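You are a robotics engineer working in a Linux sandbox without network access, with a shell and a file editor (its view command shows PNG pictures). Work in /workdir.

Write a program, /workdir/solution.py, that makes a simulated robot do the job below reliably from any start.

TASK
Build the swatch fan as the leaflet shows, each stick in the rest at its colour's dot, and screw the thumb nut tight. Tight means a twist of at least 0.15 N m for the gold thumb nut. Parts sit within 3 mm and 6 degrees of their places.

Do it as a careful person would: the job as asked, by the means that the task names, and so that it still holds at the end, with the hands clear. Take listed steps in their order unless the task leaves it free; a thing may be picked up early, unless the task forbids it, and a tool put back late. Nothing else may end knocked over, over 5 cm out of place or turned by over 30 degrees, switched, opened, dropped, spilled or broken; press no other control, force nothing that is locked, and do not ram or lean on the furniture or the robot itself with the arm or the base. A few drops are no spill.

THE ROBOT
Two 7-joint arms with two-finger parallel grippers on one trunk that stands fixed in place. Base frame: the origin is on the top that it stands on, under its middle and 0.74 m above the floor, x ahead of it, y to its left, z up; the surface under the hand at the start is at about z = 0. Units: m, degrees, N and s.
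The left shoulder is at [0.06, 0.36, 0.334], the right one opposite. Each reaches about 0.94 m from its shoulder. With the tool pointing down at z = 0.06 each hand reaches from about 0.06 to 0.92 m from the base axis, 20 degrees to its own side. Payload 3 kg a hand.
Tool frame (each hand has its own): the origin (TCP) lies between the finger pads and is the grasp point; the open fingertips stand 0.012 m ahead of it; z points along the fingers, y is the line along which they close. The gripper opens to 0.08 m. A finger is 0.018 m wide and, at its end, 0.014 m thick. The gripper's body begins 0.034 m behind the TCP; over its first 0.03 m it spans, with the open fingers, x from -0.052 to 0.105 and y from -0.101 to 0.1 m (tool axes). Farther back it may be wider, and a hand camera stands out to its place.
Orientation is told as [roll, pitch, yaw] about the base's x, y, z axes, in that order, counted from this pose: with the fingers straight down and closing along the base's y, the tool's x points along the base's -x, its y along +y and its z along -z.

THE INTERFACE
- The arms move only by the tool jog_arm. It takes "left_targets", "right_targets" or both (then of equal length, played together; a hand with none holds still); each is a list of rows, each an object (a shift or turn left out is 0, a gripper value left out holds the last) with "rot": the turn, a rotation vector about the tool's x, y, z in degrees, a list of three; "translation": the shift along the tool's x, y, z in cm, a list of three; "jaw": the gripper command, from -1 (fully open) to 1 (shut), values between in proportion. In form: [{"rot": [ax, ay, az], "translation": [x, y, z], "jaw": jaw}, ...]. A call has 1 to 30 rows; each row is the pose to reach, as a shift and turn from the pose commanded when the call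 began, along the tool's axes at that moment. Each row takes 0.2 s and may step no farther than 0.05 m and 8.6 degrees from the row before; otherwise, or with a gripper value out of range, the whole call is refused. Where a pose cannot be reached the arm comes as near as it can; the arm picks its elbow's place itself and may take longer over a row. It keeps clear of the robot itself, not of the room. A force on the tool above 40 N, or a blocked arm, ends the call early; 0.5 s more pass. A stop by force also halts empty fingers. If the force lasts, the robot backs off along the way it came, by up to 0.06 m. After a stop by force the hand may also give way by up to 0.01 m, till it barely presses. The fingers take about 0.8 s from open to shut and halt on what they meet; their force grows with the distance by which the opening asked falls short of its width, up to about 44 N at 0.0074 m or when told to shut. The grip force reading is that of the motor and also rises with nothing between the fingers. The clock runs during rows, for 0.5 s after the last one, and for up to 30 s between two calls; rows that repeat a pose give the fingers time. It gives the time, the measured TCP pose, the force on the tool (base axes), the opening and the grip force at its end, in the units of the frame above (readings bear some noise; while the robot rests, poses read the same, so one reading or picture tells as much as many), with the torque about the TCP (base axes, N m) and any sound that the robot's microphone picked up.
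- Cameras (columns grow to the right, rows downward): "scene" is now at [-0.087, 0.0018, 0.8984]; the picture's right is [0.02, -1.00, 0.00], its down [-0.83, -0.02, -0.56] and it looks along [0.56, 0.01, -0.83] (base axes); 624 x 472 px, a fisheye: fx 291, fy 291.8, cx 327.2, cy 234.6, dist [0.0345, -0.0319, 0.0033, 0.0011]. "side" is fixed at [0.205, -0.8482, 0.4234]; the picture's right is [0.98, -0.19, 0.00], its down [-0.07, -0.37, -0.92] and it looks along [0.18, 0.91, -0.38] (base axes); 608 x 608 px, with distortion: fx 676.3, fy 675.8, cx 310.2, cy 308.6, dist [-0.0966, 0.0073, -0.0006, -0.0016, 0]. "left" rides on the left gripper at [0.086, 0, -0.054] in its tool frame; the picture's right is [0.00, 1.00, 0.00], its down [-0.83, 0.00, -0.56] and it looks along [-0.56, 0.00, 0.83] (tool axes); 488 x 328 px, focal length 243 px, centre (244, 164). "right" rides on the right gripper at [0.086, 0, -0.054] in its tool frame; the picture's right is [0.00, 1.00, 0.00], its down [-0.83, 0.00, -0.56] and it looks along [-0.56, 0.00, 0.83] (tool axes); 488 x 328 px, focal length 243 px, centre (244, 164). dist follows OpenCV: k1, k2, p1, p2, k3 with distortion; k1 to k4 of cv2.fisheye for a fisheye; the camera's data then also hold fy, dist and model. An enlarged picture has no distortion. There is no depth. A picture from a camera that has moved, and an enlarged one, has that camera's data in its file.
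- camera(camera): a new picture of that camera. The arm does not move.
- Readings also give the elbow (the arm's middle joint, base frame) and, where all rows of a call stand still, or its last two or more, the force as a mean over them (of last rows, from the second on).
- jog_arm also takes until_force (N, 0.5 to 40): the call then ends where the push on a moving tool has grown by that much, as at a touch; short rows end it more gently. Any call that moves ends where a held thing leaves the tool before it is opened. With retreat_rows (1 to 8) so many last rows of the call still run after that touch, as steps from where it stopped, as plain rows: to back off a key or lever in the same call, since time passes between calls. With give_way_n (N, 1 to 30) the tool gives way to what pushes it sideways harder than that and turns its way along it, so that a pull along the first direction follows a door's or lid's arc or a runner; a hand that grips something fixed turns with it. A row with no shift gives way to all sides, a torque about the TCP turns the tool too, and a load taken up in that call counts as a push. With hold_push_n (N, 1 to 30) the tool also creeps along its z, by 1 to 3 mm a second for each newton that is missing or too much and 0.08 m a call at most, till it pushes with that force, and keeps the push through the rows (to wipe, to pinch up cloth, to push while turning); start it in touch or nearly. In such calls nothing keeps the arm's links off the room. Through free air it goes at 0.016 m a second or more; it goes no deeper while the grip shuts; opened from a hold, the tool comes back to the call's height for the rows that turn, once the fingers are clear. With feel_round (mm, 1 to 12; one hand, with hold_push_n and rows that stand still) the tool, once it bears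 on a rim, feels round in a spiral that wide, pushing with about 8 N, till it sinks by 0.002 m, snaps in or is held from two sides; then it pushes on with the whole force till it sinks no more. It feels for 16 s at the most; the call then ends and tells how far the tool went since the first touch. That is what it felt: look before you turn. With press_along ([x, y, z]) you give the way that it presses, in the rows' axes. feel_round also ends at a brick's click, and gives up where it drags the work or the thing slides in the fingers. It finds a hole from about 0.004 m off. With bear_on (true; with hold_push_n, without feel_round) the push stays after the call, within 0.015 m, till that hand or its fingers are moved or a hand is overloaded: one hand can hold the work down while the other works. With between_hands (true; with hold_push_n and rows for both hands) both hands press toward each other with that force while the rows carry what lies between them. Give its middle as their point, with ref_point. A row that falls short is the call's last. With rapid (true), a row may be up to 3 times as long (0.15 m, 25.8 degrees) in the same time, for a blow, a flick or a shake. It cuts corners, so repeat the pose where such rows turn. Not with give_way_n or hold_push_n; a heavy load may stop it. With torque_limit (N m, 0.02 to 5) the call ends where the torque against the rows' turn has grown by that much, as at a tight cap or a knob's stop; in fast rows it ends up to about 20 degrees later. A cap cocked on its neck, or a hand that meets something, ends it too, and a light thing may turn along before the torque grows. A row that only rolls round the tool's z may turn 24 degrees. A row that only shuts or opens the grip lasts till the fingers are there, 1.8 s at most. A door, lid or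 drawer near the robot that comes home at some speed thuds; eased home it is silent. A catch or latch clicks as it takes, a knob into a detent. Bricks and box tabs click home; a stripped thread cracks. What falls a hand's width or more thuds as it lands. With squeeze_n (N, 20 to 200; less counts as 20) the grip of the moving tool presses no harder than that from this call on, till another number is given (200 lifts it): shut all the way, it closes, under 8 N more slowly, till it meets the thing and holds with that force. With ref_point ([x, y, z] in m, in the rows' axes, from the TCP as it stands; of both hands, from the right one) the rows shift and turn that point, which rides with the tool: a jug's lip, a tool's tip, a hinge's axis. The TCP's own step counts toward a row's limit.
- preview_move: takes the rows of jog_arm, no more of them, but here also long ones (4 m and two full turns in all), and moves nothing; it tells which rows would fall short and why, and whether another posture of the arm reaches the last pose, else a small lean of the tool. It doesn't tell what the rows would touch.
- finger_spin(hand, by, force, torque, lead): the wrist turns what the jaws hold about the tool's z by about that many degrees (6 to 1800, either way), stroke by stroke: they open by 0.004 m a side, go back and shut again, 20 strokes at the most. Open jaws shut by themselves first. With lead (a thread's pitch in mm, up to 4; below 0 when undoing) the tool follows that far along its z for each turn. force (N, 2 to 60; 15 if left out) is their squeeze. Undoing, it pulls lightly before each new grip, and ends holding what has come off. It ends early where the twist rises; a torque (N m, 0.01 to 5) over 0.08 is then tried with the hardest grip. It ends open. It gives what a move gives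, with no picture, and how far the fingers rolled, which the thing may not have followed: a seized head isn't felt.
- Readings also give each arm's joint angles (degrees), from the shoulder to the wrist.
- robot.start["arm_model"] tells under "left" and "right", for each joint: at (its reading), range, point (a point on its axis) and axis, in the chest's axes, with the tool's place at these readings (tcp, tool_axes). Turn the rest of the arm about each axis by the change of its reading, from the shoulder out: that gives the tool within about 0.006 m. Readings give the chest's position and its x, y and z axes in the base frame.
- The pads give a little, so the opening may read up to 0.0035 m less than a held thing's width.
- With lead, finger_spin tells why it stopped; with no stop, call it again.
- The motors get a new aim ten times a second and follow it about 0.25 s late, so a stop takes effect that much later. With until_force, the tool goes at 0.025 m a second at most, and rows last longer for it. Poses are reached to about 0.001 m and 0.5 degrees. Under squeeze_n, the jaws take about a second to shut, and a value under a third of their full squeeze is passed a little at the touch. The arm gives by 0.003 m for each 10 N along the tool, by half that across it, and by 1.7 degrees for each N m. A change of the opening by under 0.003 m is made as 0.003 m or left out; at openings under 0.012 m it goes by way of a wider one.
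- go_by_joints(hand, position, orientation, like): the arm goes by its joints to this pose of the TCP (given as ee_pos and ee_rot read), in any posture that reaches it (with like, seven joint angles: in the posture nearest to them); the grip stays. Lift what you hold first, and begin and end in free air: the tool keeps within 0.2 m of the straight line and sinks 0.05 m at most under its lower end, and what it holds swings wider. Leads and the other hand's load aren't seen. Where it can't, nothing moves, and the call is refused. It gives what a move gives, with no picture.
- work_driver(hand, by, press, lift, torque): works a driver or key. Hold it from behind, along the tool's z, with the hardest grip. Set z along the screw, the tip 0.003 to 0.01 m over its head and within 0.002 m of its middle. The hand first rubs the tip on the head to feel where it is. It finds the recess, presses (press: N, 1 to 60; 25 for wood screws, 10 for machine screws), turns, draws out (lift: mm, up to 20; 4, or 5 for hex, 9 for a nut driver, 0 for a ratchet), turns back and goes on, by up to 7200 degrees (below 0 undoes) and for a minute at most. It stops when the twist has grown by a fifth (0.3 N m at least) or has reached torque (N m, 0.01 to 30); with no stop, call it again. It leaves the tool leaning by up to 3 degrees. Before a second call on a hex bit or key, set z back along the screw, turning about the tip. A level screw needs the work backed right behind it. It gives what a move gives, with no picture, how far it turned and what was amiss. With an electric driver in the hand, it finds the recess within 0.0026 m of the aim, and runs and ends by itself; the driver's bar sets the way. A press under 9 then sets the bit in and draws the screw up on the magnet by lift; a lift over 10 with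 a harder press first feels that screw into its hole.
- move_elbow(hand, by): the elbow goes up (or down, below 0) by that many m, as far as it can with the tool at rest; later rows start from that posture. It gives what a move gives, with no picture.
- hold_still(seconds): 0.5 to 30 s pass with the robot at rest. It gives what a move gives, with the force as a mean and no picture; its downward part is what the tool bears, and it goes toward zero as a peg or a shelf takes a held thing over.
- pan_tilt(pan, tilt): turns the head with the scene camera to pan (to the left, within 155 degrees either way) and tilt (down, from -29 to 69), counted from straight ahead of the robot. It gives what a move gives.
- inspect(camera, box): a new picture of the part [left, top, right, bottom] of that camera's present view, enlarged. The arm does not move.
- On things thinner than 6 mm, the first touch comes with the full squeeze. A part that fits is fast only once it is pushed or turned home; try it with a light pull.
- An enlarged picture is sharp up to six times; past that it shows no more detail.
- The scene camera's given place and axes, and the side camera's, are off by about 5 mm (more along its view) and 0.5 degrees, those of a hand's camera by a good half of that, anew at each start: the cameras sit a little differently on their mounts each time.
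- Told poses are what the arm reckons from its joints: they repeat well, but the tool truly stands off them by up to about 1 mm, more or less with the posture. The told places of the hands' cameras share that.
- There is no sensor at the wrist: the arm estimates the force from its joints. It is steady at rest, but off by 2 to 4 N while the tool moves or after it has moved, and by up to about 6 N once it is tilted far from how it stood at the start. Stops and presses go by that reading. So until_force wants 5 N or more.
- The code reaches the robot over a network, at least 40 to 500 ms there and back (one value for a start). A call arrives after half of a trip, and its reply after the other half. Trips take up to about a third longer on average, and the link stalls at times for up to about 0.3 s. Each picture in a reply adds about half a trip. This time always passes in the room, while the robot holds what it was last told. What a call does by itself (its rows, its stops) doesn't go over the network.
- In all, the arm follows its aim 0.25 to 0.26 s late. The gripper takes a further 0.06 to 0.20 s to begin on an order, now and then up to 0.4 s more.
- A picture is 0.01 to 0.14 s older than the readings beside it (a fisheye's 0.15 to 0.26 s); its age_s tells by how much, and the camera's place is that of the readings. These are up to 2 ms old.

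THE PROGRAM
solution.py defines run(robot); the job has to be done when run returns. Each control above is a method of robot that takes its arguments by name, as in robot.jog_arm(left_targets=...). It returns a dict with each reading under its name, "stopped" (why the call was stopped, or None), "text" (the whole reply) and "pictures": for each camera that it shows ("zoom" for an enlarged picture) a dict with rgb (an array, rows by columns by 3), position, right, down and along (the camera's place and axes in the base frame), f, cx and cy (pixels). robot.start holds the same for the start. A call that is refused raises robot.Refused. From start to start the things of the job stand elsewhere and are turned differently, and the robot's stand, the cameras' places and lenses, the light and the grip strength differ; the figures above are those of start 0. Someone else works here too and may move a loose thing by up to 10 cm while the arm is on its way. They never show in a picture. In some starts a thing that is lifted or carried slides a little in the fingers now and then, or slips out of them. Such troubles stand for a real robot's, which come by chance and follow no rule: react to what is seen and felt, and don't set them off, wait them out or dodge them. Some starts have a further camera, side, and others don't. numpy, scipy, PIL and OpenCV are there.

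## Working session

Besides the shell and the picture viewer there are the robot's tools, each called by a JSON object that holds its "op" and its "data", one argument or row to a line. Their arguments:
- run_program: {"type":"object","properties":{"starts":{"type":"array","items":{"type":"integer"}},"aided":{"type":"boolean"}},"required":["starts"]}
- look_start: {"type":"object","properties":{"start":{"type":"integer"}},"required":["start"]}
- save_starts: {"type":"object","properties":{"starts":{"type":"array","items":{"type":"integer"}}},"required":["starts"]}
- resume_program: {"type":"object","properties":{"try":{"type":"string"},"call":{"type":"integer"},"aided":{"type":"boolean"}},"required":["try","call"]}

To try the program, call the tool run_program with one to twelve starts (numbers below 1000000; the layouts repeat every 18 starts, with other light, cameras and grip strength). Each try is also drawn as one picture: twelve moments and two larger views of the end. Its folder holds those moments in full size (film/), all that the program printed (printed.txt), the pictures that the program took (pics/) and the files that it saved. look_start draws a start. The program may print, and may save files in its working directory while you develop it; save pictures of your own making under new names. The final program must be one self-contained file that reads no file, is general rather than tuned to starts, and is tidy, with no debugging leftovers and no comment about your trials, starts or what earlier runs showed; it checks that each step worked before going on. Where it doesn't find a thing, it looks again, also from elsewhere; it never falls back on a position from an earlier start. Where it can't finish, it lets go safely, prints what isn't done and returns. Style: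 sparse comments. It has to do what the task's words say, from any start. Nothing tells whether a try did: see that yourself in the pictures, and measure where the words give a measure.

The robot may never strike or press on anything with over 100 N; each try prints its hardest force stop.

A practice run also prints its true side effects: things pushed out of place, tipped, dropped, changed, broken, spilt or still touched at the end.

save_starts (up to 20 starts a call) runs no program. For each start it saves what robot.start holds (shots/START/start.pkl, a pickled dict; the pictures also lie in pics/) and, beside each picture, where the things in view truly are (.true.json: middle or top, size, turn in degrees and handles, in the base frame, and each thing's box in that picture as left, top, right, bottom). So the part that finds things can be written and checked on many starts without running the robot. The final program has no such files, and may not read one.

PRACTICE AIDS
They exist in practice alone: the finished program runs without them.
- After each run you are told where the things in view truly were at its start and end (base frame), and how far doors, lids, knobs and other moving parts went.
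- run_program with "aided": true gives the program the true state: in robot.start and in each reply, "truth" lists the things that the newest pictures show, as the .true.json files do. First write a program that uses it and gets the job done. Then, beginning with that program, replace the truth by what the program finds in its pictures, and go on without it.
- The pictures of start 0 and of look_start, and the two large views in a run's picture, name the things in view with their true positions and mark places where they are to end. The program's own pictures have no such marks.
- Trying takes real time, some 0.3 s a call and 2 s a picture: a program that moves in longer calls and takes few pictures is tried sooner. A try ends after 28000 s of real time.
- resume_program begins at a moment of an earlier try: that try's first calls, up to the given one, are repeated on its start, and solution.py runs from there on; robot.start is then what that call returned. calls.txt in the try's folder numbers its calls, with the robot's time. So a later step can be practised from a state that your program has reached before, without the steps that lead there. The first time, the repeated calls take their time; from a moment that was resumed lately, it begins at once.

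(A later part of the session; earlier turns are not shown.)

View /workdir/a.png

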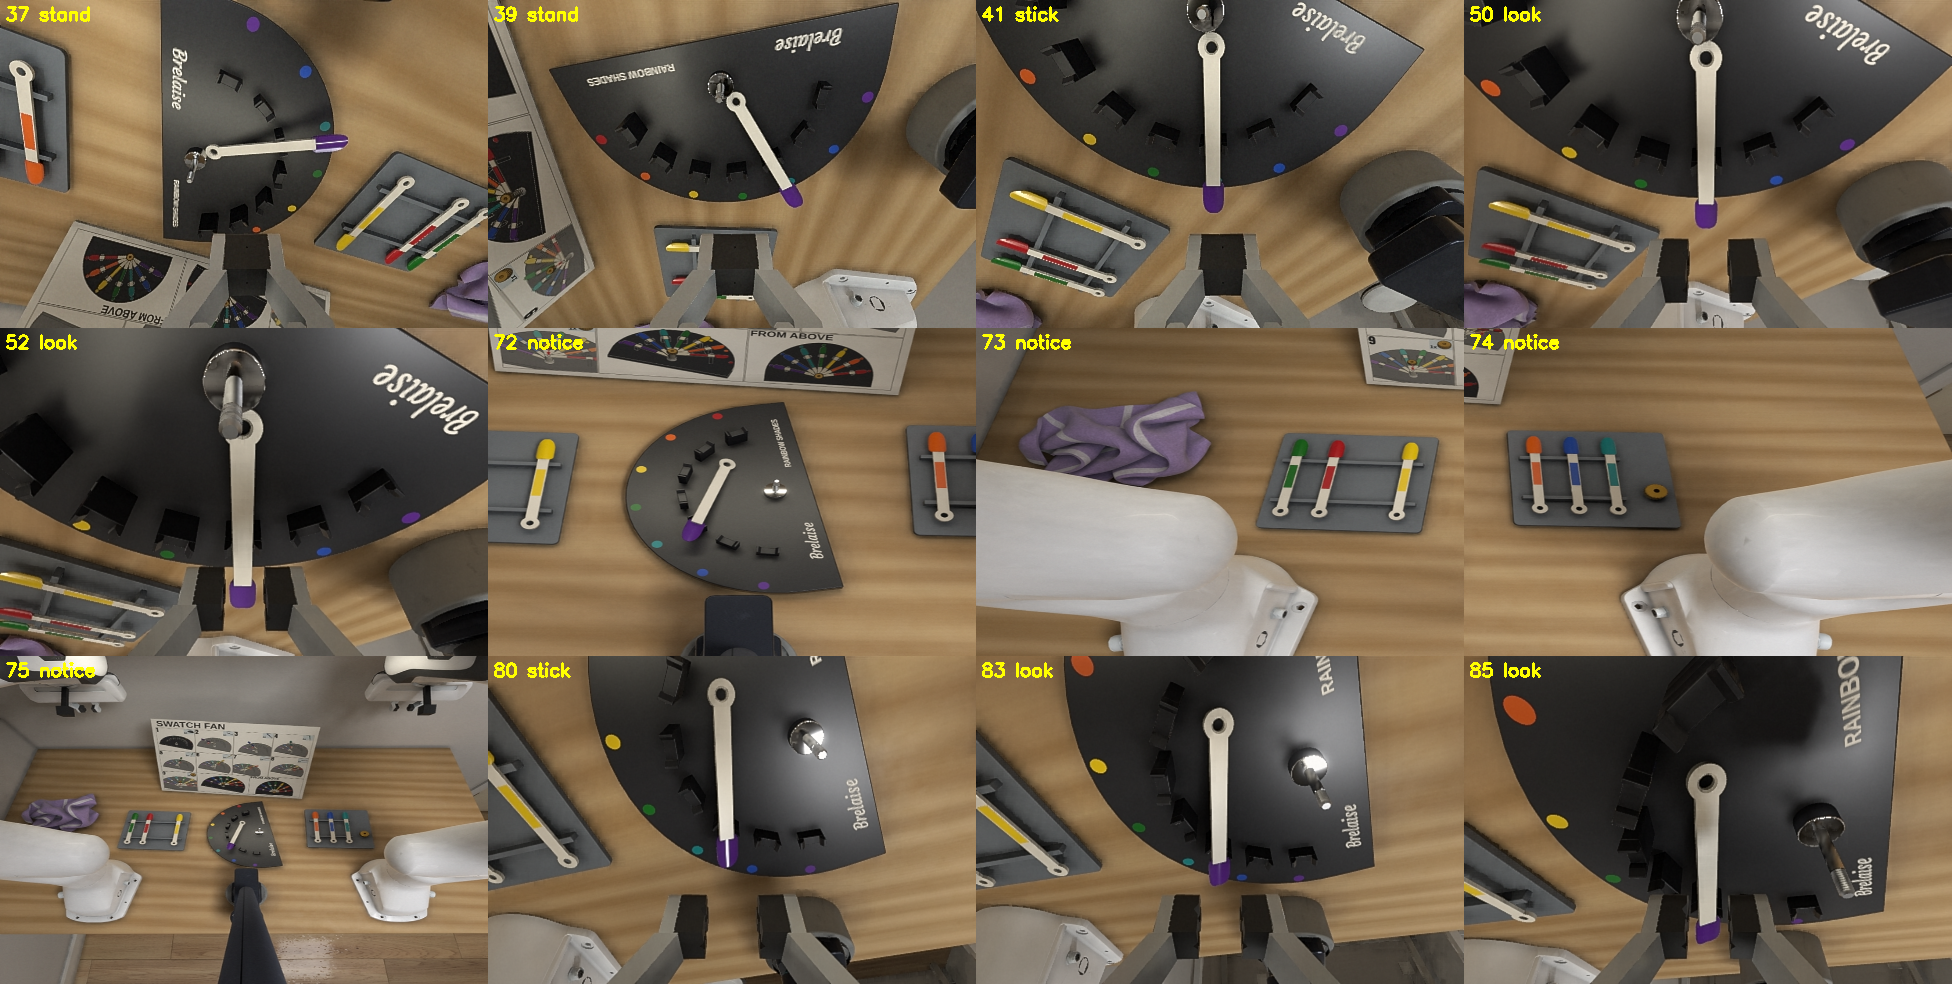

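```bash
cd /workdir && ls && wc -l p1_see.py p2_arm.py p3_job.py dev.py && cat p1_see.py
```

```text
a.png
an1.py
an10.py
an11.py
an12.py
an13.py
an14.py
an15.py
an16.py
an17.py
an18.py
an19.py
an2.py
an20.py
an3.py
an4.py
an5.py
an6.py
an7.py
an8.py
an9.py
b.png
ba.pkl
ba2.pkl
brief.sh
build.sh
det.sh
dev.py
drops.py
errs.py
exp1.py
kin.py
kin_core.py
lay.py
lib0.py
m0.png
m1.png
m2.png
mkresume.py
mont.py
p1_see.py
p1_v21.bak
p1_v23.bak
p2_arm.py
p2_v21.bak
p2_v23.bak
p3_job.py
p3_proto.py
p3_v21.bak
p3_v23.bak
pics
runs
sheet.py
shots
solution.py
start0
t1.py
t2.py
vl.py
  429 p1_see.py
  196 p2_arm.py
  693 p3_job.py
   68 dev.py
 1386 total
"""Builds the swatch fan: seven sticks over the post into their rests, then the thumb nut.

Lengths are in mm and angles in degrees. Poses are 4x4 matrices in the base frame.
"""
from collections import Counter
from contextlib import suppress
from itertools import product

import cv2
import numpy as np
from scipy.ndimage import gaussian_filter1d, map_coordinates
from scipy.optimize import least_squares
from scipy.spatial.transform import Rotation

# The leaflet's order, from the lowest rest to the highest, with each colour's hue.
HUES = {'purple': 270, 'blue': 226, 'teal': 180, 'green': 120, 'yellow': 50, 'orange': 17, 'red': 357}
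ORDER = list(HUES)

# Stand: origin on the table under the post, x toward the middle dot.
PLATE_TOP, COLLAR_TOP, POST_TOP = 14.0, 24.0, 57.0
RIM, BACK, DOT_RING, REST_STEP = 140.9, 35.6, 133.0, 25.0
# Stick: origin in the middle of the eye on the top face, x toward the nail.
THICK, WIDTH, NAIL = 3.0, 11.0, 16.0
# Nut: origin in the middle of the top face.
NUT_HIGH, NUT_WIDE = 14.0, 25.0


class Trouble(Exception):
    """A step did not work."""


def pose(x=0.0, y=0.0, z=0.0, yaw=0.0, pitch=0.0, roll=0.0):
    out = np.eye(4)
    out[:3, :3] = Rotation.from_euler('xyz', [roll, pitch, yaw], degrees=True).as_matrix()
    out[:3, 3] = x, y, z
    return out


def parts_of(T):
    """The arguments of pose() that give T."""
    return np.r_[T[:3, 3], Rotation.from_matrix(T[:3, :3]).as_euler('xyz', degrees=True)[::-1]]


def inv(T):
    return np.linalg.inv(T)


def carry(T, points):
    return np.asarray(points, float) @ T[:3, :3].T + T[:3, 3]


def at_height(T, z):
    out = T.copy()
    out[2, 3] = z
    return out


def apart(A, B):
    """Distance and angle between two poses."""
    D = inv(A) @ B
    return np.linalg.norm(D[:3, 3]), np.degrees(Rotation.from_matrix(D[:3, :3]).magnitude())


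def wrap(angle):
    return (angle + 180) % 360 - 180


def rest_angle(index):
    return REST_STEP * (3 - index)


def seat(index):
    """The pose of a stick in its rest, relative to the stand."""
    return pose(z=COLLAR_TOP + THICK * (index + 1), yaw=rest_angle(index))


def face(T, toward=None):
    """What takes a stick's pose to that of its upper face, or of the face that looks toward a point, and back."""
    shown = T[2, 2] if toward is None else carry(inv(T), toward)[2]
    return np.eye(4) if shown > 0 else OVER


OVER = pose(z=-THICK, roll=180)


# ---------------------------------------------------------------- pictures

RED, WHITE, CHROMA = range(3)


class View:
    """A pinhole picture and the pose of its camera."""

    def __init__(self, picture, correction=np.eye(4), free_below=None):
        axes = np.array([picture['right'], picture['down'], picture['along']]).T
        self.told = np.eye(4)
        self.told[:3, :3] = Rotation.from_matrix(axes).as_matrix()
        self.told[:3, 3] = 1000 * np.asarray(picture['position'])
        self.camera = self.told @ correction
        self.f = picture['f']
        self.middle = np.array([picture['cx'], picture['cy']]) - 0.5
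        self.rgb = np.asarray(picture['rgb'], np.float32)
        low, high = self.rgb.min(2), self.rgb.max(2)
        self.planes = np.array([self.rgb[..., 0], low, high - low])
        self.size = np.array(self.rgb.shape[1::-1])
        self.last_row = self.size[1] if free_below is None else self.middle[1] + self.f * free_below

    def project(self, points, camera=None):
        local = carry(inv(self.camera if camera is None else camera), points)
        return self.middle + self.f * local[..., :2] / np.maximum(local[..., 2:], 1.0)

    def shows(self, pixels, margin=2):
        return ((pixels > margin) & (pixels < self.size - 1 - margin)).all(-1)

    def colours(self, points):
        pixels = self.project(points)
        return np.stack([map_coordinates(self.rgb[..., c], pixels[:, ::-1].T, order=1) for c in range(3)], 1)

    def plan(self, low, high, z, step):
        """The plane at height z as seen from above: its points, their colours, and which are in view."""
        x, y = np.meshgrid(np.arange(low[0], high[0], step), np.arange(low[1], high[1], step), indexing='ij')
        points = np.dstack([x, y, np.full_like(x, z)])
        pixels = self.project(points).astype(np.float32)
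        blur = step * self.f / (self.camera[2, 3] - z) / 3
        rgb = cv2.GaussianBlur(self.rgb, (0, 0), max(blur, 0.3))
        rgb = cv2.remap(rgb, pixels[..., 0], pixels[..., 1], cv2.INTER_LINEAR, borderMode=cv2.BORDER_REPLICATE)
        return points, rgb, self.shows(pixels) & (pixels[..., 1] < self.last_row)


# ---------------------------------------------------------------- edge models

def edges(points, normals, z, plane, sign, wall=0.0):
    """Rows of x, y, z, outward normal, picture plane, sign of its change (0: any), height of the wall below."""
    points = np.asarray(points, float)
    normals = np.broadcast_to(np.asarray(normals, float), points.shape)
    one = np.ones(len(points))
    return np.c_[points, z * one, normals, plane * one, sign * one, wall * one]


def arc(radius, angles, *rest, middle=(0, 0), inward=False):
    out = np.c_[np.cos(np.radians(angles)), np.sin(np.radians(angles))]
    return edges(np.add(middle, radius * out), -out if inward else out, *rest)


def line(start, end, count, normal, *rest):
    return edges(np.linspace(start, end, count), normal, *rest)


DOTS = np.array([carry(pose(yaw=rest_angle(i)), [DOT_RING, 0, PLATE_TOP]) for i in range(7)])

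OUTLINE = np.vstack(
    [arc(RIM, np.arange(-88, 89, 2), PLATE_TOP, RED, 1, PLATE_TOP),
     line((-BACK, -132), (-BACK, 132), 45, (-1, 0), PLATE_TOP, RED, 1, PLATE_TOP)]
    + [line((-30, s * RIM), (0, s * RIM), 7, (0, s), PLATE_TOP, RED, 1, PLATE_TOP) for s in (1, -1)])

EYE = [arc(8.5, np.arange(48, 313, 11), 0, WHITE, -1, THICK),
       arc(3.5, np.arange(0, 360, 18), 0, WHITE, -1, THICK, inward=True)]

LABEL_SIDE = np.vstack(
    EYE + [line((40, -3), (40, 3), 7, (-1, 0), 0, WHITE, 1), line((80, -3), (80, 3), 5, (1, 0), 0, WHITE, 1)]
    + [line((a, s * 5.5), (b, s * 5.5), n, (0, s), 0, WHITE, -1, THICK)
       for s in (1, -1) for a, b, n in ((10, 37, 12), (83, 92, 4))]
    + [line((43, s * 4.5), (77, s * 4.5), 8, (0, s), 0, WHITE, 1) for s in (1, -1)])

PLAIN_SIDE = np.vstack(
    EYE + [line((102, -4), (102, 4), 10, (1, 0), 0, WHITE, -1, THICK)]
    + [line((10, s * 5.5), (94, s * 5.5), 25, (0, s), 0, WHITE, -1, THICK) for s in (1, -1)])

NUT_HOLE = arc(3.3, np.arange(0, 360, 10), 0, RED, -1, inward=True)
NUT_RIMS = [arc(11.9, np.arange(0, 360, 7), -0.6, plane, 0, NUT_HIGH - 1) for plane in (CHROMA, WHITE)]


def stand_edges(covered):
    rings = [arc(5.0, np.arange(0, 360, 30), PLATE_TOP, CHROMA, -1, middle=dot[:2]) for dot in DOTS[covered:]]
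    return np.vstack([OUTLINE] + rings)


class Trace:
    """The picture's edges near those of a model at a guessed pose."""

    def __init__(self, view, model, T, reach):
        points = model[:, :3].copy()
        normals = np.c_[model[:, 3:5], np.zeros(len(model))]
        sight = carry(inv(T), view.camera[:3, 3]) - points
        walled = (sight * normals).sum(1) / np.abs(sight[:, 2]) * model[:, 7]
        points[walled > 0, 2] -= model[walled > 0, 7]
        pixels = view.project(carry(T, points))
        along = view.project(carry(T, points + np.cross(normals, [0, 0, 0.1]))) - pixels
        across = along[:, ::-1] * [1, -1] / (np.linalg.norm(along, axis=1, keepdims=True) + 1e-9)
        scale = 10 * ((view.project(carry(T, points + 0.1 * normals)) - pixels) * across).sum(1)
        across *= np.sign(scale)[:, None]
        span = np.clip(reach * np.abs(scale), 2, 40)
        steps = np.arange(-span.max() - 2, span.max() + 2, 0.5)
        samples = pixels[:, None] + across[:, None] * steps[:, None]
        planes = np.broadcast_to(model[:, 5:6], samples.shape[:2])
        profile = map_coordinates(view.planes, [planes, samples[..., 1], samples[..., 0]], order=1, mode='nearest')
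        slope = 2 * gaussian_filter1d(profile, 1.8, axis=1, order=1)
        slope = np.where(model[:, 6:7], slope * model[:, 6:7], np.abs(slope))
        liking = slope * np.maximum(1 - 0.4 * (steps / span[:, None]) ** 2, 0) * (np.abs(steps) <= span[:, None])
        rows, best = np.arange(len(model)), liking.argmax(1).clip(1, len(steps) - 2)
        before, peak, after = (slope[rows, best + k] for k in (-1, 0, 1))
        shift = steps[best] + np.clip(0.25 * (before - after) / np.minimum(before - 2 * peak + after, -1e-6), -0.5, 0.5)
        self.view, self.points, self.across, self.scale = view, points, across, np.abs(scale)
        self.found = pixels + across * shift[:, None]
        self.noise = max(0.4, 0.2 * reach * np.median(self.scale))
        self.in_view = view.shows(pixels)
        self.used = self.in_view & (peak > 2.0) & (np.abs(shift) < span)
        self.weight = np.where(walled > 0.25, 0.25, 1.0)

    def misses(self, T, camera=None):
        return ((self.view.project(carry(T, self.points), camera) - self.found) * self.across).sum(1)

    def residuals(self, T, camera=None):
        return (self.misses(T, camera) * self.weight)[self.used]

    def matched(self, T, slack):
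        return self.used & (np.abs(self.misses(T)) < np.maximum(0.8, slack * self.scale) / self.weight ** 0.5)


def soften(residuals, scale):
    """Residuals whose squares grow only slowly beyond scale."""
    return np.sign(residuals) * scale * np.sqrt(np.log1p((residuals / scale) ** 2))


def fit(views, model, guess, spread, reaches):
    """Moves a model onto the pictures' edges. spread is the guess's doubt in the terms of pose()."""
    free = np.flatnonzero(spread)
    doubt = np.asarray(spread, float)[free]

    def moved(values):
        change = np.zeros(6)
        change[free] = values * doubt
        return guess @ pose(*change)

    def residuals(values):
        T = moved(values)
        return np.concatenate([soften(t.residuals(T), t.noise) / t.noise for t in traces] + [values])

    values = np.zeros(len(free))
    for reach in reaches:
        traces = [Trace(view, model, moved(values), reach) for view in views]
        values = least_squares(residuals, values, method='lm', max_nfev=60).x
    return moved(values), traces[-1]


# ---------------------------------------------------------------- finding things

def peaks(scores, places, least, gap, count):
    """Indices of the best scores whose places lie apart."""
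    chosen = []
    for i in np.argsort(-scores)[:2000]:
        if scores[i] < least or len(chosen) == count:
            break
        if all(np.linalg.norm(places[i] - places[j]) > gap for j in chosen):
            chosen.append(i)
    return chosen


def hsv(rgb):
    """Hue in degrees, saturation and value, along the first axis."""
    flat = cv2.cvtColor(np.asarray(rgb, np.float32).reshape(1, -1, 3), cv2.COLOR_RGB2HSV)
    return np.moveaxis(flat.reshape(np.shape(rgb)), -1, 0)


def colour_name(hue):
    return min(HUES, key=lambda name: abs(wrap(hue - HUES[name])))


def track_stand(view, guess, covered, spread=(8, 8, 1, 3, 0, 0), reaches=(8, 4, 2, 1.5)):
    """The stand's pose near a guess, or None. Where sticks cover the dots, their labels count instead."""
    T, trace = fit([view], stand_edges(covered), guess, spread, reaches)
    good, seen = trace.matched(T, 1.2), trace.in_view & (trace.found[:, 1] < view.last_row)
    rim, back, dots = slice(0, 89), slice(89, len(OUTLINE)), slice(len(OUTLINE), None)
    marks = carry(T, [carry(seat(i), [60, 0, 0]) if i < covered else DOTS[i] for i in range(7)])
    hues, tints, _ = hsv(view.colours(marks))
    right = np.array([colour_name(hue) == name for hue, name in zip(hues, ORDER)])
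    labels = (right & (tints > 0.35) & view.shows(view.project(marks)))[:covered]
    round_dots = good[dots].reshape(-1, 12).sum(1) >= 8
    agreeing = labels.sum() + (round_dots & right[covered:]).sum() - (round_dots & ~right[covered:]).sum()
    rim_holds = good[rim].sum() >= max(14, 0.45 * seen[rim].sum())
    back_holds = good[back].sum() >= max(10, 0.4 * seen[back].sum())
    return T if rim_holds and agreeing >= (1 if back_holds else 2) else None


def find_stand(view, covered, low, high, step=4.0):
    """The stand's pose, from its dark outline and its row of dots."""
    points, rgb, seen = view.plan(low, high, PLATE_TOP, step)
    slope = np.array(np.gradient(cv2.GaussianBlur(np.log(rgb[..., 0] + 10), (0, 0), 0.8)))
    slope *= cv2.erode(seen.astype(np.uint8), np.ones((5, 5))) / np.maximum(np.hypot(*slope), 0.15)
    hue, tint, value = hsv(rgb)
    chroma = (tint * value).clip(0, 255).astype(np.uint8)
    spot = seen * (1 - (cv2.medianBlur(chroma, 7) + 8.0) / (chroma + 8.0)).clip(0)
    spots = [cv2.dilate(spot * (np.abs(wrap(hue - HUES[name])) < 20), np.ones((3, 3))) for name in ORDER]
    half = int(150 / step) + 1
    scores, yaws = np.zeros(seen.shape), np.zeros(seen.shape)
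    for yaw in range(0, 360, 3):
        turn = pose(yaw=yaw)[:2, :2]
        cells = tuple(np.rint(OUTLINE[:, :2] @ turn.T / step + half).astype(int).T)
        shifts = np.rint(DOTS[:, :2] @ turn.T / step).astype(int)
        score = sum(0.06 * np.roll(image, -shift, (0, 1)) for image, shift in zip(spots, shifts))
        for axis in (0, 1):
            kernel = np.zeros((2 * half + 1, 2 * half + 1))
            np.add.at(kernel, cells, OUTLINE[:, 3:5] @ turn[axis] / len(OUTLINE))
            score = score + cv2.filter2D(slope[axis], -1, kernel, borderType=cv2.BORDER_CONSTANT)
        yaws[score > scores] = yaw
        scores = np.maximum(scores, score)
    places = points.reshape(-1, 3)[:, :2]
    for i in peaks(scores.ravel(), places, 0.3, 20, 3):
        T = track_stand(view, pose(*places[i], 0, yaws.flat[i]), covered, (8, 8, 8, 4, 0.3, 0.3))
        if T is not None:
            return T
    return None


def stick_colour(view, T):
    """The name of a stick's colour, from its label or, face down, its nail, judged against its white shaft."""
    marks = [[x, 0, 0] for x in range(46, 76, 3)] if T[2, 2] > 0 else list(product((108, 113, 118), (-4, 0, 4), [0]))
    bare = (26, 30, 34, 85, 88, 91) if T[2, 2] > 0 else range(46, 76, 3)
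    paint = np.median(view.colours(carry(T, marks)), 0)
    white = np.median(view.colours(carry(T @ face(T), [[x, 0, 0] for x in bare])), 0) + 1
    hue, tint, _ = hsv(paint / np.sqrt(white / white.max() / [1.0, 0.96, 0.9]))
    return colour_name(hue) if tint > 0.25 and white.min() > 0.55 * white.max() else None


def track_stick(view, guess, spread, reaches, hidden=(0, 0), least=0.6):
    """A stick's pose near a guess, or None. hidden is a stretch of its length that isn't in view."""
    turn = face(guess, view.camera[:3, 3])
    model = PLAIN_SIDE if turn is OVER else LABEL_SIDE
    model = model[(model[:, 0] <= hidden[0]) | (model[:, 0] > hidden[1])]
    T, trace = fit([view], model, guess @ turn, spread, reaches)
    good = trace.matched(T, 0.5)
    ends, eye = np.abs(model[:, 4]) < 0.5, trace.in_view & (model[:, 0] < 9)
    if good.sum() < least * max(trace.in_view.sum(), 0.7 * len(model)) or good[ends].sum() < 4:
        return None
    return None if turn is OVER and good[eye].sum() < 0.6 * eye.sum() else T @ turn


def find_sticks(view, low, high, z, step=1.5):
    """Rough poses of the sticks in view by colour, from the pattern of white and coloured parts on either face."""
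    points, rgb, seen = view.plan(low, high, z, step)
    white = rgb.min(2)
    around = cv2.medianBlur(white.clip(0, 255).astype(np.uint8), 25)
    cells = np.argwhere(seen & (white > 1.2 * around + 8) & (white > 0.55 * rgb.max(2)))
    cells = cells[(cells.sum(1) % 2 == 0)]
    level = np.log(white + 12)
    tint = 1 - white / (rgb.max(2) + 1)
    groups = {'shaft': [(x, 0) for x in (11, 17, 23, 29, 35)] + [(0, 6), (0, -6)], 'gap': [(85, 0), (91, 0)],
              'label': [(x, y) for x in (45, 60, 75) for y in (2, -2)], 'nail': [(106, 3), (106, -3), (115, 0)],
              'left': [(x, 10) for x in (15, 33, 88)], 'right': [(x, -10) for x in (15, 33, 88)],
              'ring': [(-6, 0), (0, 6), (0, -6)], 'eye': [(0, 0), (-12, 0)]}
    scores, yaws = np.zeros((2, len(cells))), np.zeros((2, len(cells)))
    for yaw in range(0, 360, 3):
        turn = pose(yaw=yaw)[:2, :2]

        def mean(image, name):
            offsets = np.rint((np.array(groups[name]) - [35, 0]) @ turn.T / step).astype(int)
            index = (cells[:, None] + offsets).clip(0, np.array(seen.shape) - 1)
            return image[index[..., 0], index[..., 1]].mean(1)

        shaft, gap, label, nail, left, right, ring, eye = (mean(level, name) for name in groups)
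        sides, bare = np.maximum(left, right), mean(tint, 'shaft')
        score = np.array([
            np.min([shaft - label, gap - label, gap - nail, 1.5 * ((shaft + gap) / 2 - sides),
                    2.5 * (mean(tint, 'label') - bare)], 0),
            np.min([label - nail, gap - nail, 1.5 * (np.min([shaft, label, gap], 0) - sides), 1.5 * (ring - eye),
                    2.5 * (mean(tint, 'nail') - bare)], 0)])
        yaws[score > scores] = yaw
        scores = np.maximum(scores, score)
    places = points[cells[:, 0], cells[:, 1]]
    found = {}
    for side, turn in enumerate((np.eye(4), OVER)):
        for i in peaks(scores[side], places, 0.3, 12, 14):
            guess = pose(*places[i], yaws[side, i]) @ pose(-35) @ turn
            T = track_stick(view, guess, (5, 3, 12, 3, 5, 8), (6, 3, 2, 1), least=0.5)
            colour = None if T is None else stick_colour(view, T)
            if colour:
                found.setdefault(colour, T)
    return found


def track_nut(views, guess, spread, reaches):
    for model in NUT_RIMS:
        T = fit(views, np.vstack([NUT_HOLE, model]), guess, spread, reaches)[0]
        T, hole = fit(views, NUT_HOLE, T, spread, (1, 0.6))
        rim = Trace(views[-1], model, T, 1.5)
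        if hole.matched(T, 0.3).mean() > 0.65 and rim.matched(T, 0.9).sum() > 0.35 * rim.in_view.sum():
            return T
    return None


def find_nut(view, low, high, z, step=1.0):
    """The nut's rough pose, from its dark hole and its round face, which is gold or glares."""
    points, rgb, seen = view.plan(low, high, z, step)
    hue, tint, value = hsv(rgb)
    cells = np.argwhere(seen & (value < 0.85 * cv2.medianBlur(value.clip(0, 255).astype(np.uint8), 15)))
    if not len(cells):
        return None

    def ring(image, radius):
        angles = np.arange(12) * np.pi / 6
        offsets = np.rint(radius / step * np.c_[np.cos(angles), np.sin(angles)]).astype(int)
        index = (cells[:, None] + offsets).clip(0, np.array(seen.shape) - 1)
        return image[index[..., 0], index[..., 1]]

    gold, level = tint * (np.abs(hue - 45) < 17), np.log(rgb + 10)
    shine = np.maximum(gold, 0.4 * (value > 225))
    face = np.minimum(np.sort(np.c_[ring(shine, 6), ring(shine, 9)], 1)[:, 3], np.sort(ring(gold, 10), 1)[:, 8])
    hole = ring(level[..., 0], 5.5).min(1) - ring(level[..., 0], 1.5).mean(1)
    rim = np.sort(np.linalg.norm(ring(level, 9) - ring(level, 15), axis=2), 1)[:, 5]
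    scores = np.min([2 * (face - 0.15), 1.5 * hole, rim], 0)
    places = points[cells[:, 0], cells[:, 1]]
    best = peaks(scores, places, 0.25, 10, 1)
    return pose(*places[best[0]]) if best else None


def find_post_tip(view, guess, step=0.1):
    """The middle of the post's flat, chamfered tip near a guess, and how clearly it stands out."""
    points, rgb, _ = view.plan(guess[:2] - 6, guess[:2] + 6, guess[2], step)
    down, across = np.gradient(cv2.GaussianBlur(np.log(rgb + 20), (0, 0), 1.2), axis=(0, 1))
    score = 0
    for angle in np.radians(np.arange(0, 360, 7.5)):
        c, s = np.cos(angle), np.sin(angle)
        radial = np.linalg.norm(c * down + s * across, axis=2)
        radial = radial / (radial + 0.02)
        for radius, weight in ((2.0, 1.0), (1.4, -0.5), (0.9, -0.5)):
            score = score + weight / 48 * np.roll(radial, (-round(radius * c / step), -round(radius * s / step)), (0, 1))
    score[np.linalg.norm(points - guess, axis=2) > 2.5] = -1
    best = np.unravel_index(score.argmax(), score.shape)
    return points[best], score[best]
```

```bash
cd /workdir && cat p2_arm.py
```

```text
# ---------------------------------------------------------------- arms

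# A hand's pose is that of an upright frame at the TCP whose x points away from its camera.
DOWN = np.diag([-1.0, 1.0, -1.0])
FINGER = 12.0
HOVER, HIGH = 115.0, 310.0
BODY = np.array([[-105, 0, 70], [0, 100, 60], [0, -100, 60], [52, 0, 60]])


def crowding(T):
    """Grows where the body of a hand at this pose comes near a shoulder, the head's pole or the leaflet."""
    x, y, z = carry(T, BODY).T
    excess = np.r_[125 - np.hypot(x - 60, np.abs(y) - 360), 75 - np.hypot(x, y), (x - 0.45 * z - 405) / 5]
    return np.sum((excess.clip(0) / 2) ** 2)


def slab(T, start, end, half, z=0.0):
    """Points on a rectangle along the x axis of a pose."""
    x, y = np.meshgrid(np.linspace(start, end, int(end - start) // 3 + 2), np.linspace(-half, half, int(half) + 1))
    return carry(T, np.c_[x.ravel(), y.ravel(), np.full(x.size, z)])


def headroom(T, opening, points):
    """How much farther a hand at this pose could go along its fingers before it meets one of the points."""
    x, y, z = carry(inv(T), points).T
    fingers = (np.abs(x) < 10.5) & (np.abs(y) < opening / 2 + 15)
    body = (x > -108) & (x < 55) & (np.abs(y) < 104)
    return min(-FINGER - z[fingers].max(initial=-99), 28 - z[body].max(initial=-99))


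class Chain:
    """An arm's joints, for choosing its posture."""

    def __init__(self, start, name, side):
        model, chest = start['arm_model'][name], np.array(start['chest position'])
        self.side = side
        self.at, self.axes = np.array(model['at']), np.array(model['axis'])
        self.low, self.high = np.array(model['range']).T
        self.points = 1000 * (np.array(model['point']) + chest)
        self.tcp, self.tool = 1000 * (np.array(model['tcp']) + chest), np.array(model['tool_axes']).T @ DOWN

    def forward(self, joints):
        """The hand's pose and the place of each joint."""
        axes, shift, places, T = np.eye(3), np.zeros(3), [], np.eye(4)
        for point, axis, angle in zip(self.points, self.axes, np.radians(joints - self.at)):
            places.append(axes @ point + shift)
            axes = axes @ cv2.Rodrigues(axis * angle)[0]
            shift = places[-1] - axes @ point
        T[:3, :3], T[:3, 3] = axes @ self.tool, axes @ self.tcp + shift
        return T, places

    def strain(self, joints, places):
        """Grows with a twisted arm, and near joint limits, the head's pole, the other shoulder and the side."""
        room = np.minimum(joints - self.low, self.high - joints)
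        forearm = np.linspace(places[3], places[4], 4)
        pole = np.hypot(forearm[:, 0] + 0.12 * forearm[:, 2], forearm[:, 1])
        shoulder = np.linalg.norm(places[4][:2] - self.points[0, :2] * [1, -1])
        excess = np.r_[([25, 20, 25, 13, 25, 15, 26] - room) / [5, 5, 5, 4, 5, 4, 6], (48 - joints[3]) / 5,
                       (170 - pole) / 20, (190 - shoulder) / 5, (abs(places[3][1]) - 420) / 20]
        return np.r_[joints[[2, 4]] / [30, 50], excess.clip(0)]

    def solve(self, T, seed):
        """The strain and the joint angles of an easy posture near seed."""
        def misses(joints):
            hand, places = self.forward(joints)
            turn = cv2.Rodrigues(hand[:3, :3] @ T[:3, :3].T)[0].ravel()
            return np.r_[(hand[:3, 3] - T[:3, 3]) / 2, 200 * turn, self.strain(joints, places)]

        best = least_squares(misses, np.clip(seed, self.low + 2, self.high - 2), bounds=(self.low, self.high),
                             max_nfev=60, ftol=1e-4)
        return 2 * best.cost, best.x

    def easiest(self, T):
        x, y = T[:2, 3] - self.points[0, :2]
        bearing = np.degrees(np.arctan2(y, x))
        wrist = wrap(self.side * (parts_of(T)[3] - bearing) + 45) - 45
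        return self.solve(T, [-self.side * bearing, 10, 0, 135, 0, 40, wrist])


class Arm:
    def __init__(self, robot, name):
        self.robot, self.name = robot, name
        self.side = 1 if name == 'left' else -1
        self.chain = Chain(robot.start, name, self.side)
        self.offset = np.zeros(3)
        self.read(robot.start)
        self.aim, self.shut = self.pose, False
        self.lens = View(robot.camera(camera=name)['pictures'][name])
        self.mount = inv(self.pose) @ self.lens.told
        self.correction, self.calibrated = np.eye(4), False
        self.rest = pose(570, 360 * self.side, HIGH + 20)
        self.gate = pose(340, 0, HIGH)

    def read(self, reply):
        place = 1000 * np.array(reply[self.name + '_ee_pos']) - self.offset
        self.pose = pose(*place, *reply[self.name + '_ee_rot'][::-1])
        self.joints = np.array(reply[self.name + '_joint angles'])
        self.opening = 1000 * reply[self.name + '_opening']
        self.twist = reply[self.name + '_ft_torque'][2]
        self.stopped = reply['stopped']

    def learn_offset(self, views):
        """Tells the steady offset of the pose readings from the camera's place on the turning hand."""
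        terms = np.vstack([np.c_[np.eye(2), view.hand[:2, :2]] for view in views])
        gaps = np.concatenate([(view.reading - view.hand)[:2, 3] for view in views])
        x, y, ahead, aside = np.linalg.lstsq(terms, gaps, rcond=None)[0]
        self.offset += x, y, 0
        self.mount = pose(-ahead, -aside) @ self.mount

    def effort(self, T):
        """How hard it is to work at a pose and to hover over it."""
        strain, joints = self.chain.easiest(T)
        high = at_height(T, HOVER)
        return max(strain, self.chain.solve(high, joints)[0]) + crowding(T)

    def arrived(self, reply, goal):
        self.read(reply)
        there = not self.stopped and max(apart(self.pose, goal)) < 4
        self.aim = goal if there else self.pose
        return there

    def jog(self, goal, shift, turn, count, settle, grip, **options):
        rows = [dict(rot=(DOWN @ turn * part).tolist(), translation=(DOWN @ shift * part / 10).tolist(), **grip)
                for part in np.minimum(np.arange(1, count + settle + 1) / count, 1)]
        return self.arrived(self.robot.jog_arm(**{self.name + '_targets': rows}, **options), goal)

    def move(self, goal, step=20.0, settle=1, **options):
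        """Goes straight to a pose, in rows of about step mm. Tells whether it got there."""
        change = inv(self.aim) @ goal
        shift, turn = change[:3, 3], Rotation.from_matrix(change[:3, :3]).as_rotvec(degrees=True)
        count = np.ceil(max(np.linalg.norm(shift) / step, np.linalg.norm(turn) / min(8, step / 2)))
        return self.jog(goal, shift, turn, int(np.clip(count, 1, 30 - settle)), settle, {}, **options)

    def go(self, goal, step=20.0, settle=1, **options):
        if not self.move(goal, step, settle, **options):
            raise Trouble(f'the {self.name} hand did not get to its goal')

    def roll(self, yaw, sink=0.0, step=8.0, settle=1, **options):
        """Turns the hand about its fingers, also by more than half a turn."""
        count = max(int(np.ceil(abs(yaw) / step)), 1)
        return self.jog(self.aim @ pose(z=-sink, yaw=yaw), [0, 0, -sink], [0, 0, yaw], count, settle, {}, **options)

    def grip(self, opening, **options):
        self.jog(self.aim, np.zeros(3), np.zeros(3), 1, 3, {'jaw': 1 - opening / 40}, **options)
        self.shut = opening == 0

    def rise(self, z, step=20.0):
        if self.aim[2, 3] < z - 1:
            self.move(at_height(self.aim, z), step)

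    def swing(self, T, joints):
        """Goes to a pose by the joints. Tells whether the robot found a way."""
        try:
            reply = self.robot.go_by_joints(hand=self.name, position=((T[:3, 3] + self.offset) / 1000).tolist(),
                                            orientation=parts_of(T)[:2:-1].tolist(), like=joints.tolist())
        except self.robot.Refused:
            return False
        return self.arrived(reply, T)

    def travel(self, goal, posture=None):
        """Goes through free air to a pose and posture, in stages that neither sink nor swing out ahead."""
        first, lowest, farthest = self.joints, min(self.pose[2, 3], goal[2, 3]), max(self.pose[0, 3], goal[0, 3])
        last = (self.chain.easiest(goal) if posture is None else self.chain.solve(goal, posture))[1]
        count = int(np.max(np.abs(last - first) / [30, 30, 40, 30, 40, 40, 120])) + 1
        for part in np.arange(1, count + 1) / count:
            joints = first + (last - first) * part
            stage = self.chain.forward(joints)[0] if part < 1 else goal.copy()
            stage[[0, 2], 3] = min(stage[0, 3], farthest), max(stage[2, 3], lowest)
            there = self.swing(stage, joints) or not self.stopped and self.move(stage, 15)
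            if self.stopped or part == 1 and not there:
                raise Trouble(f'the {self.name} arm did not get to its goal')

    @property
    def parked(self):
        return apart(self.pose, self.rest)[0] < 20

    def park(self):
        if not self.parked:
            self.rise(HOVER)
            self.travel(self.gate)
            self.travel(self.rest)

    def look(self, at=None, zoom=3.0):
        """A view from the hand's camera, whole or enlarged about a point."""
        if at is None:
            picture = self.robot.camera(camera=self.name)['pictures'][self.name]
        else:
            half = self.lens.size / zoom / 2
            middle = self.lens.project(at, self.pose @ self.mount @ self.correction).clip(half, self.lens.size - half)
            box = [int(round(edge)) for edge in (*middle - half, *middle + half)]
            picture = self.robot.inspect(camera=self.name, box=box)['pictures']['zoom']
        view = View(picture, self.correction, free_below=0.26)
        view.hand, view.reading = view.told @ inv(self.mount), self.pose
        return view
```

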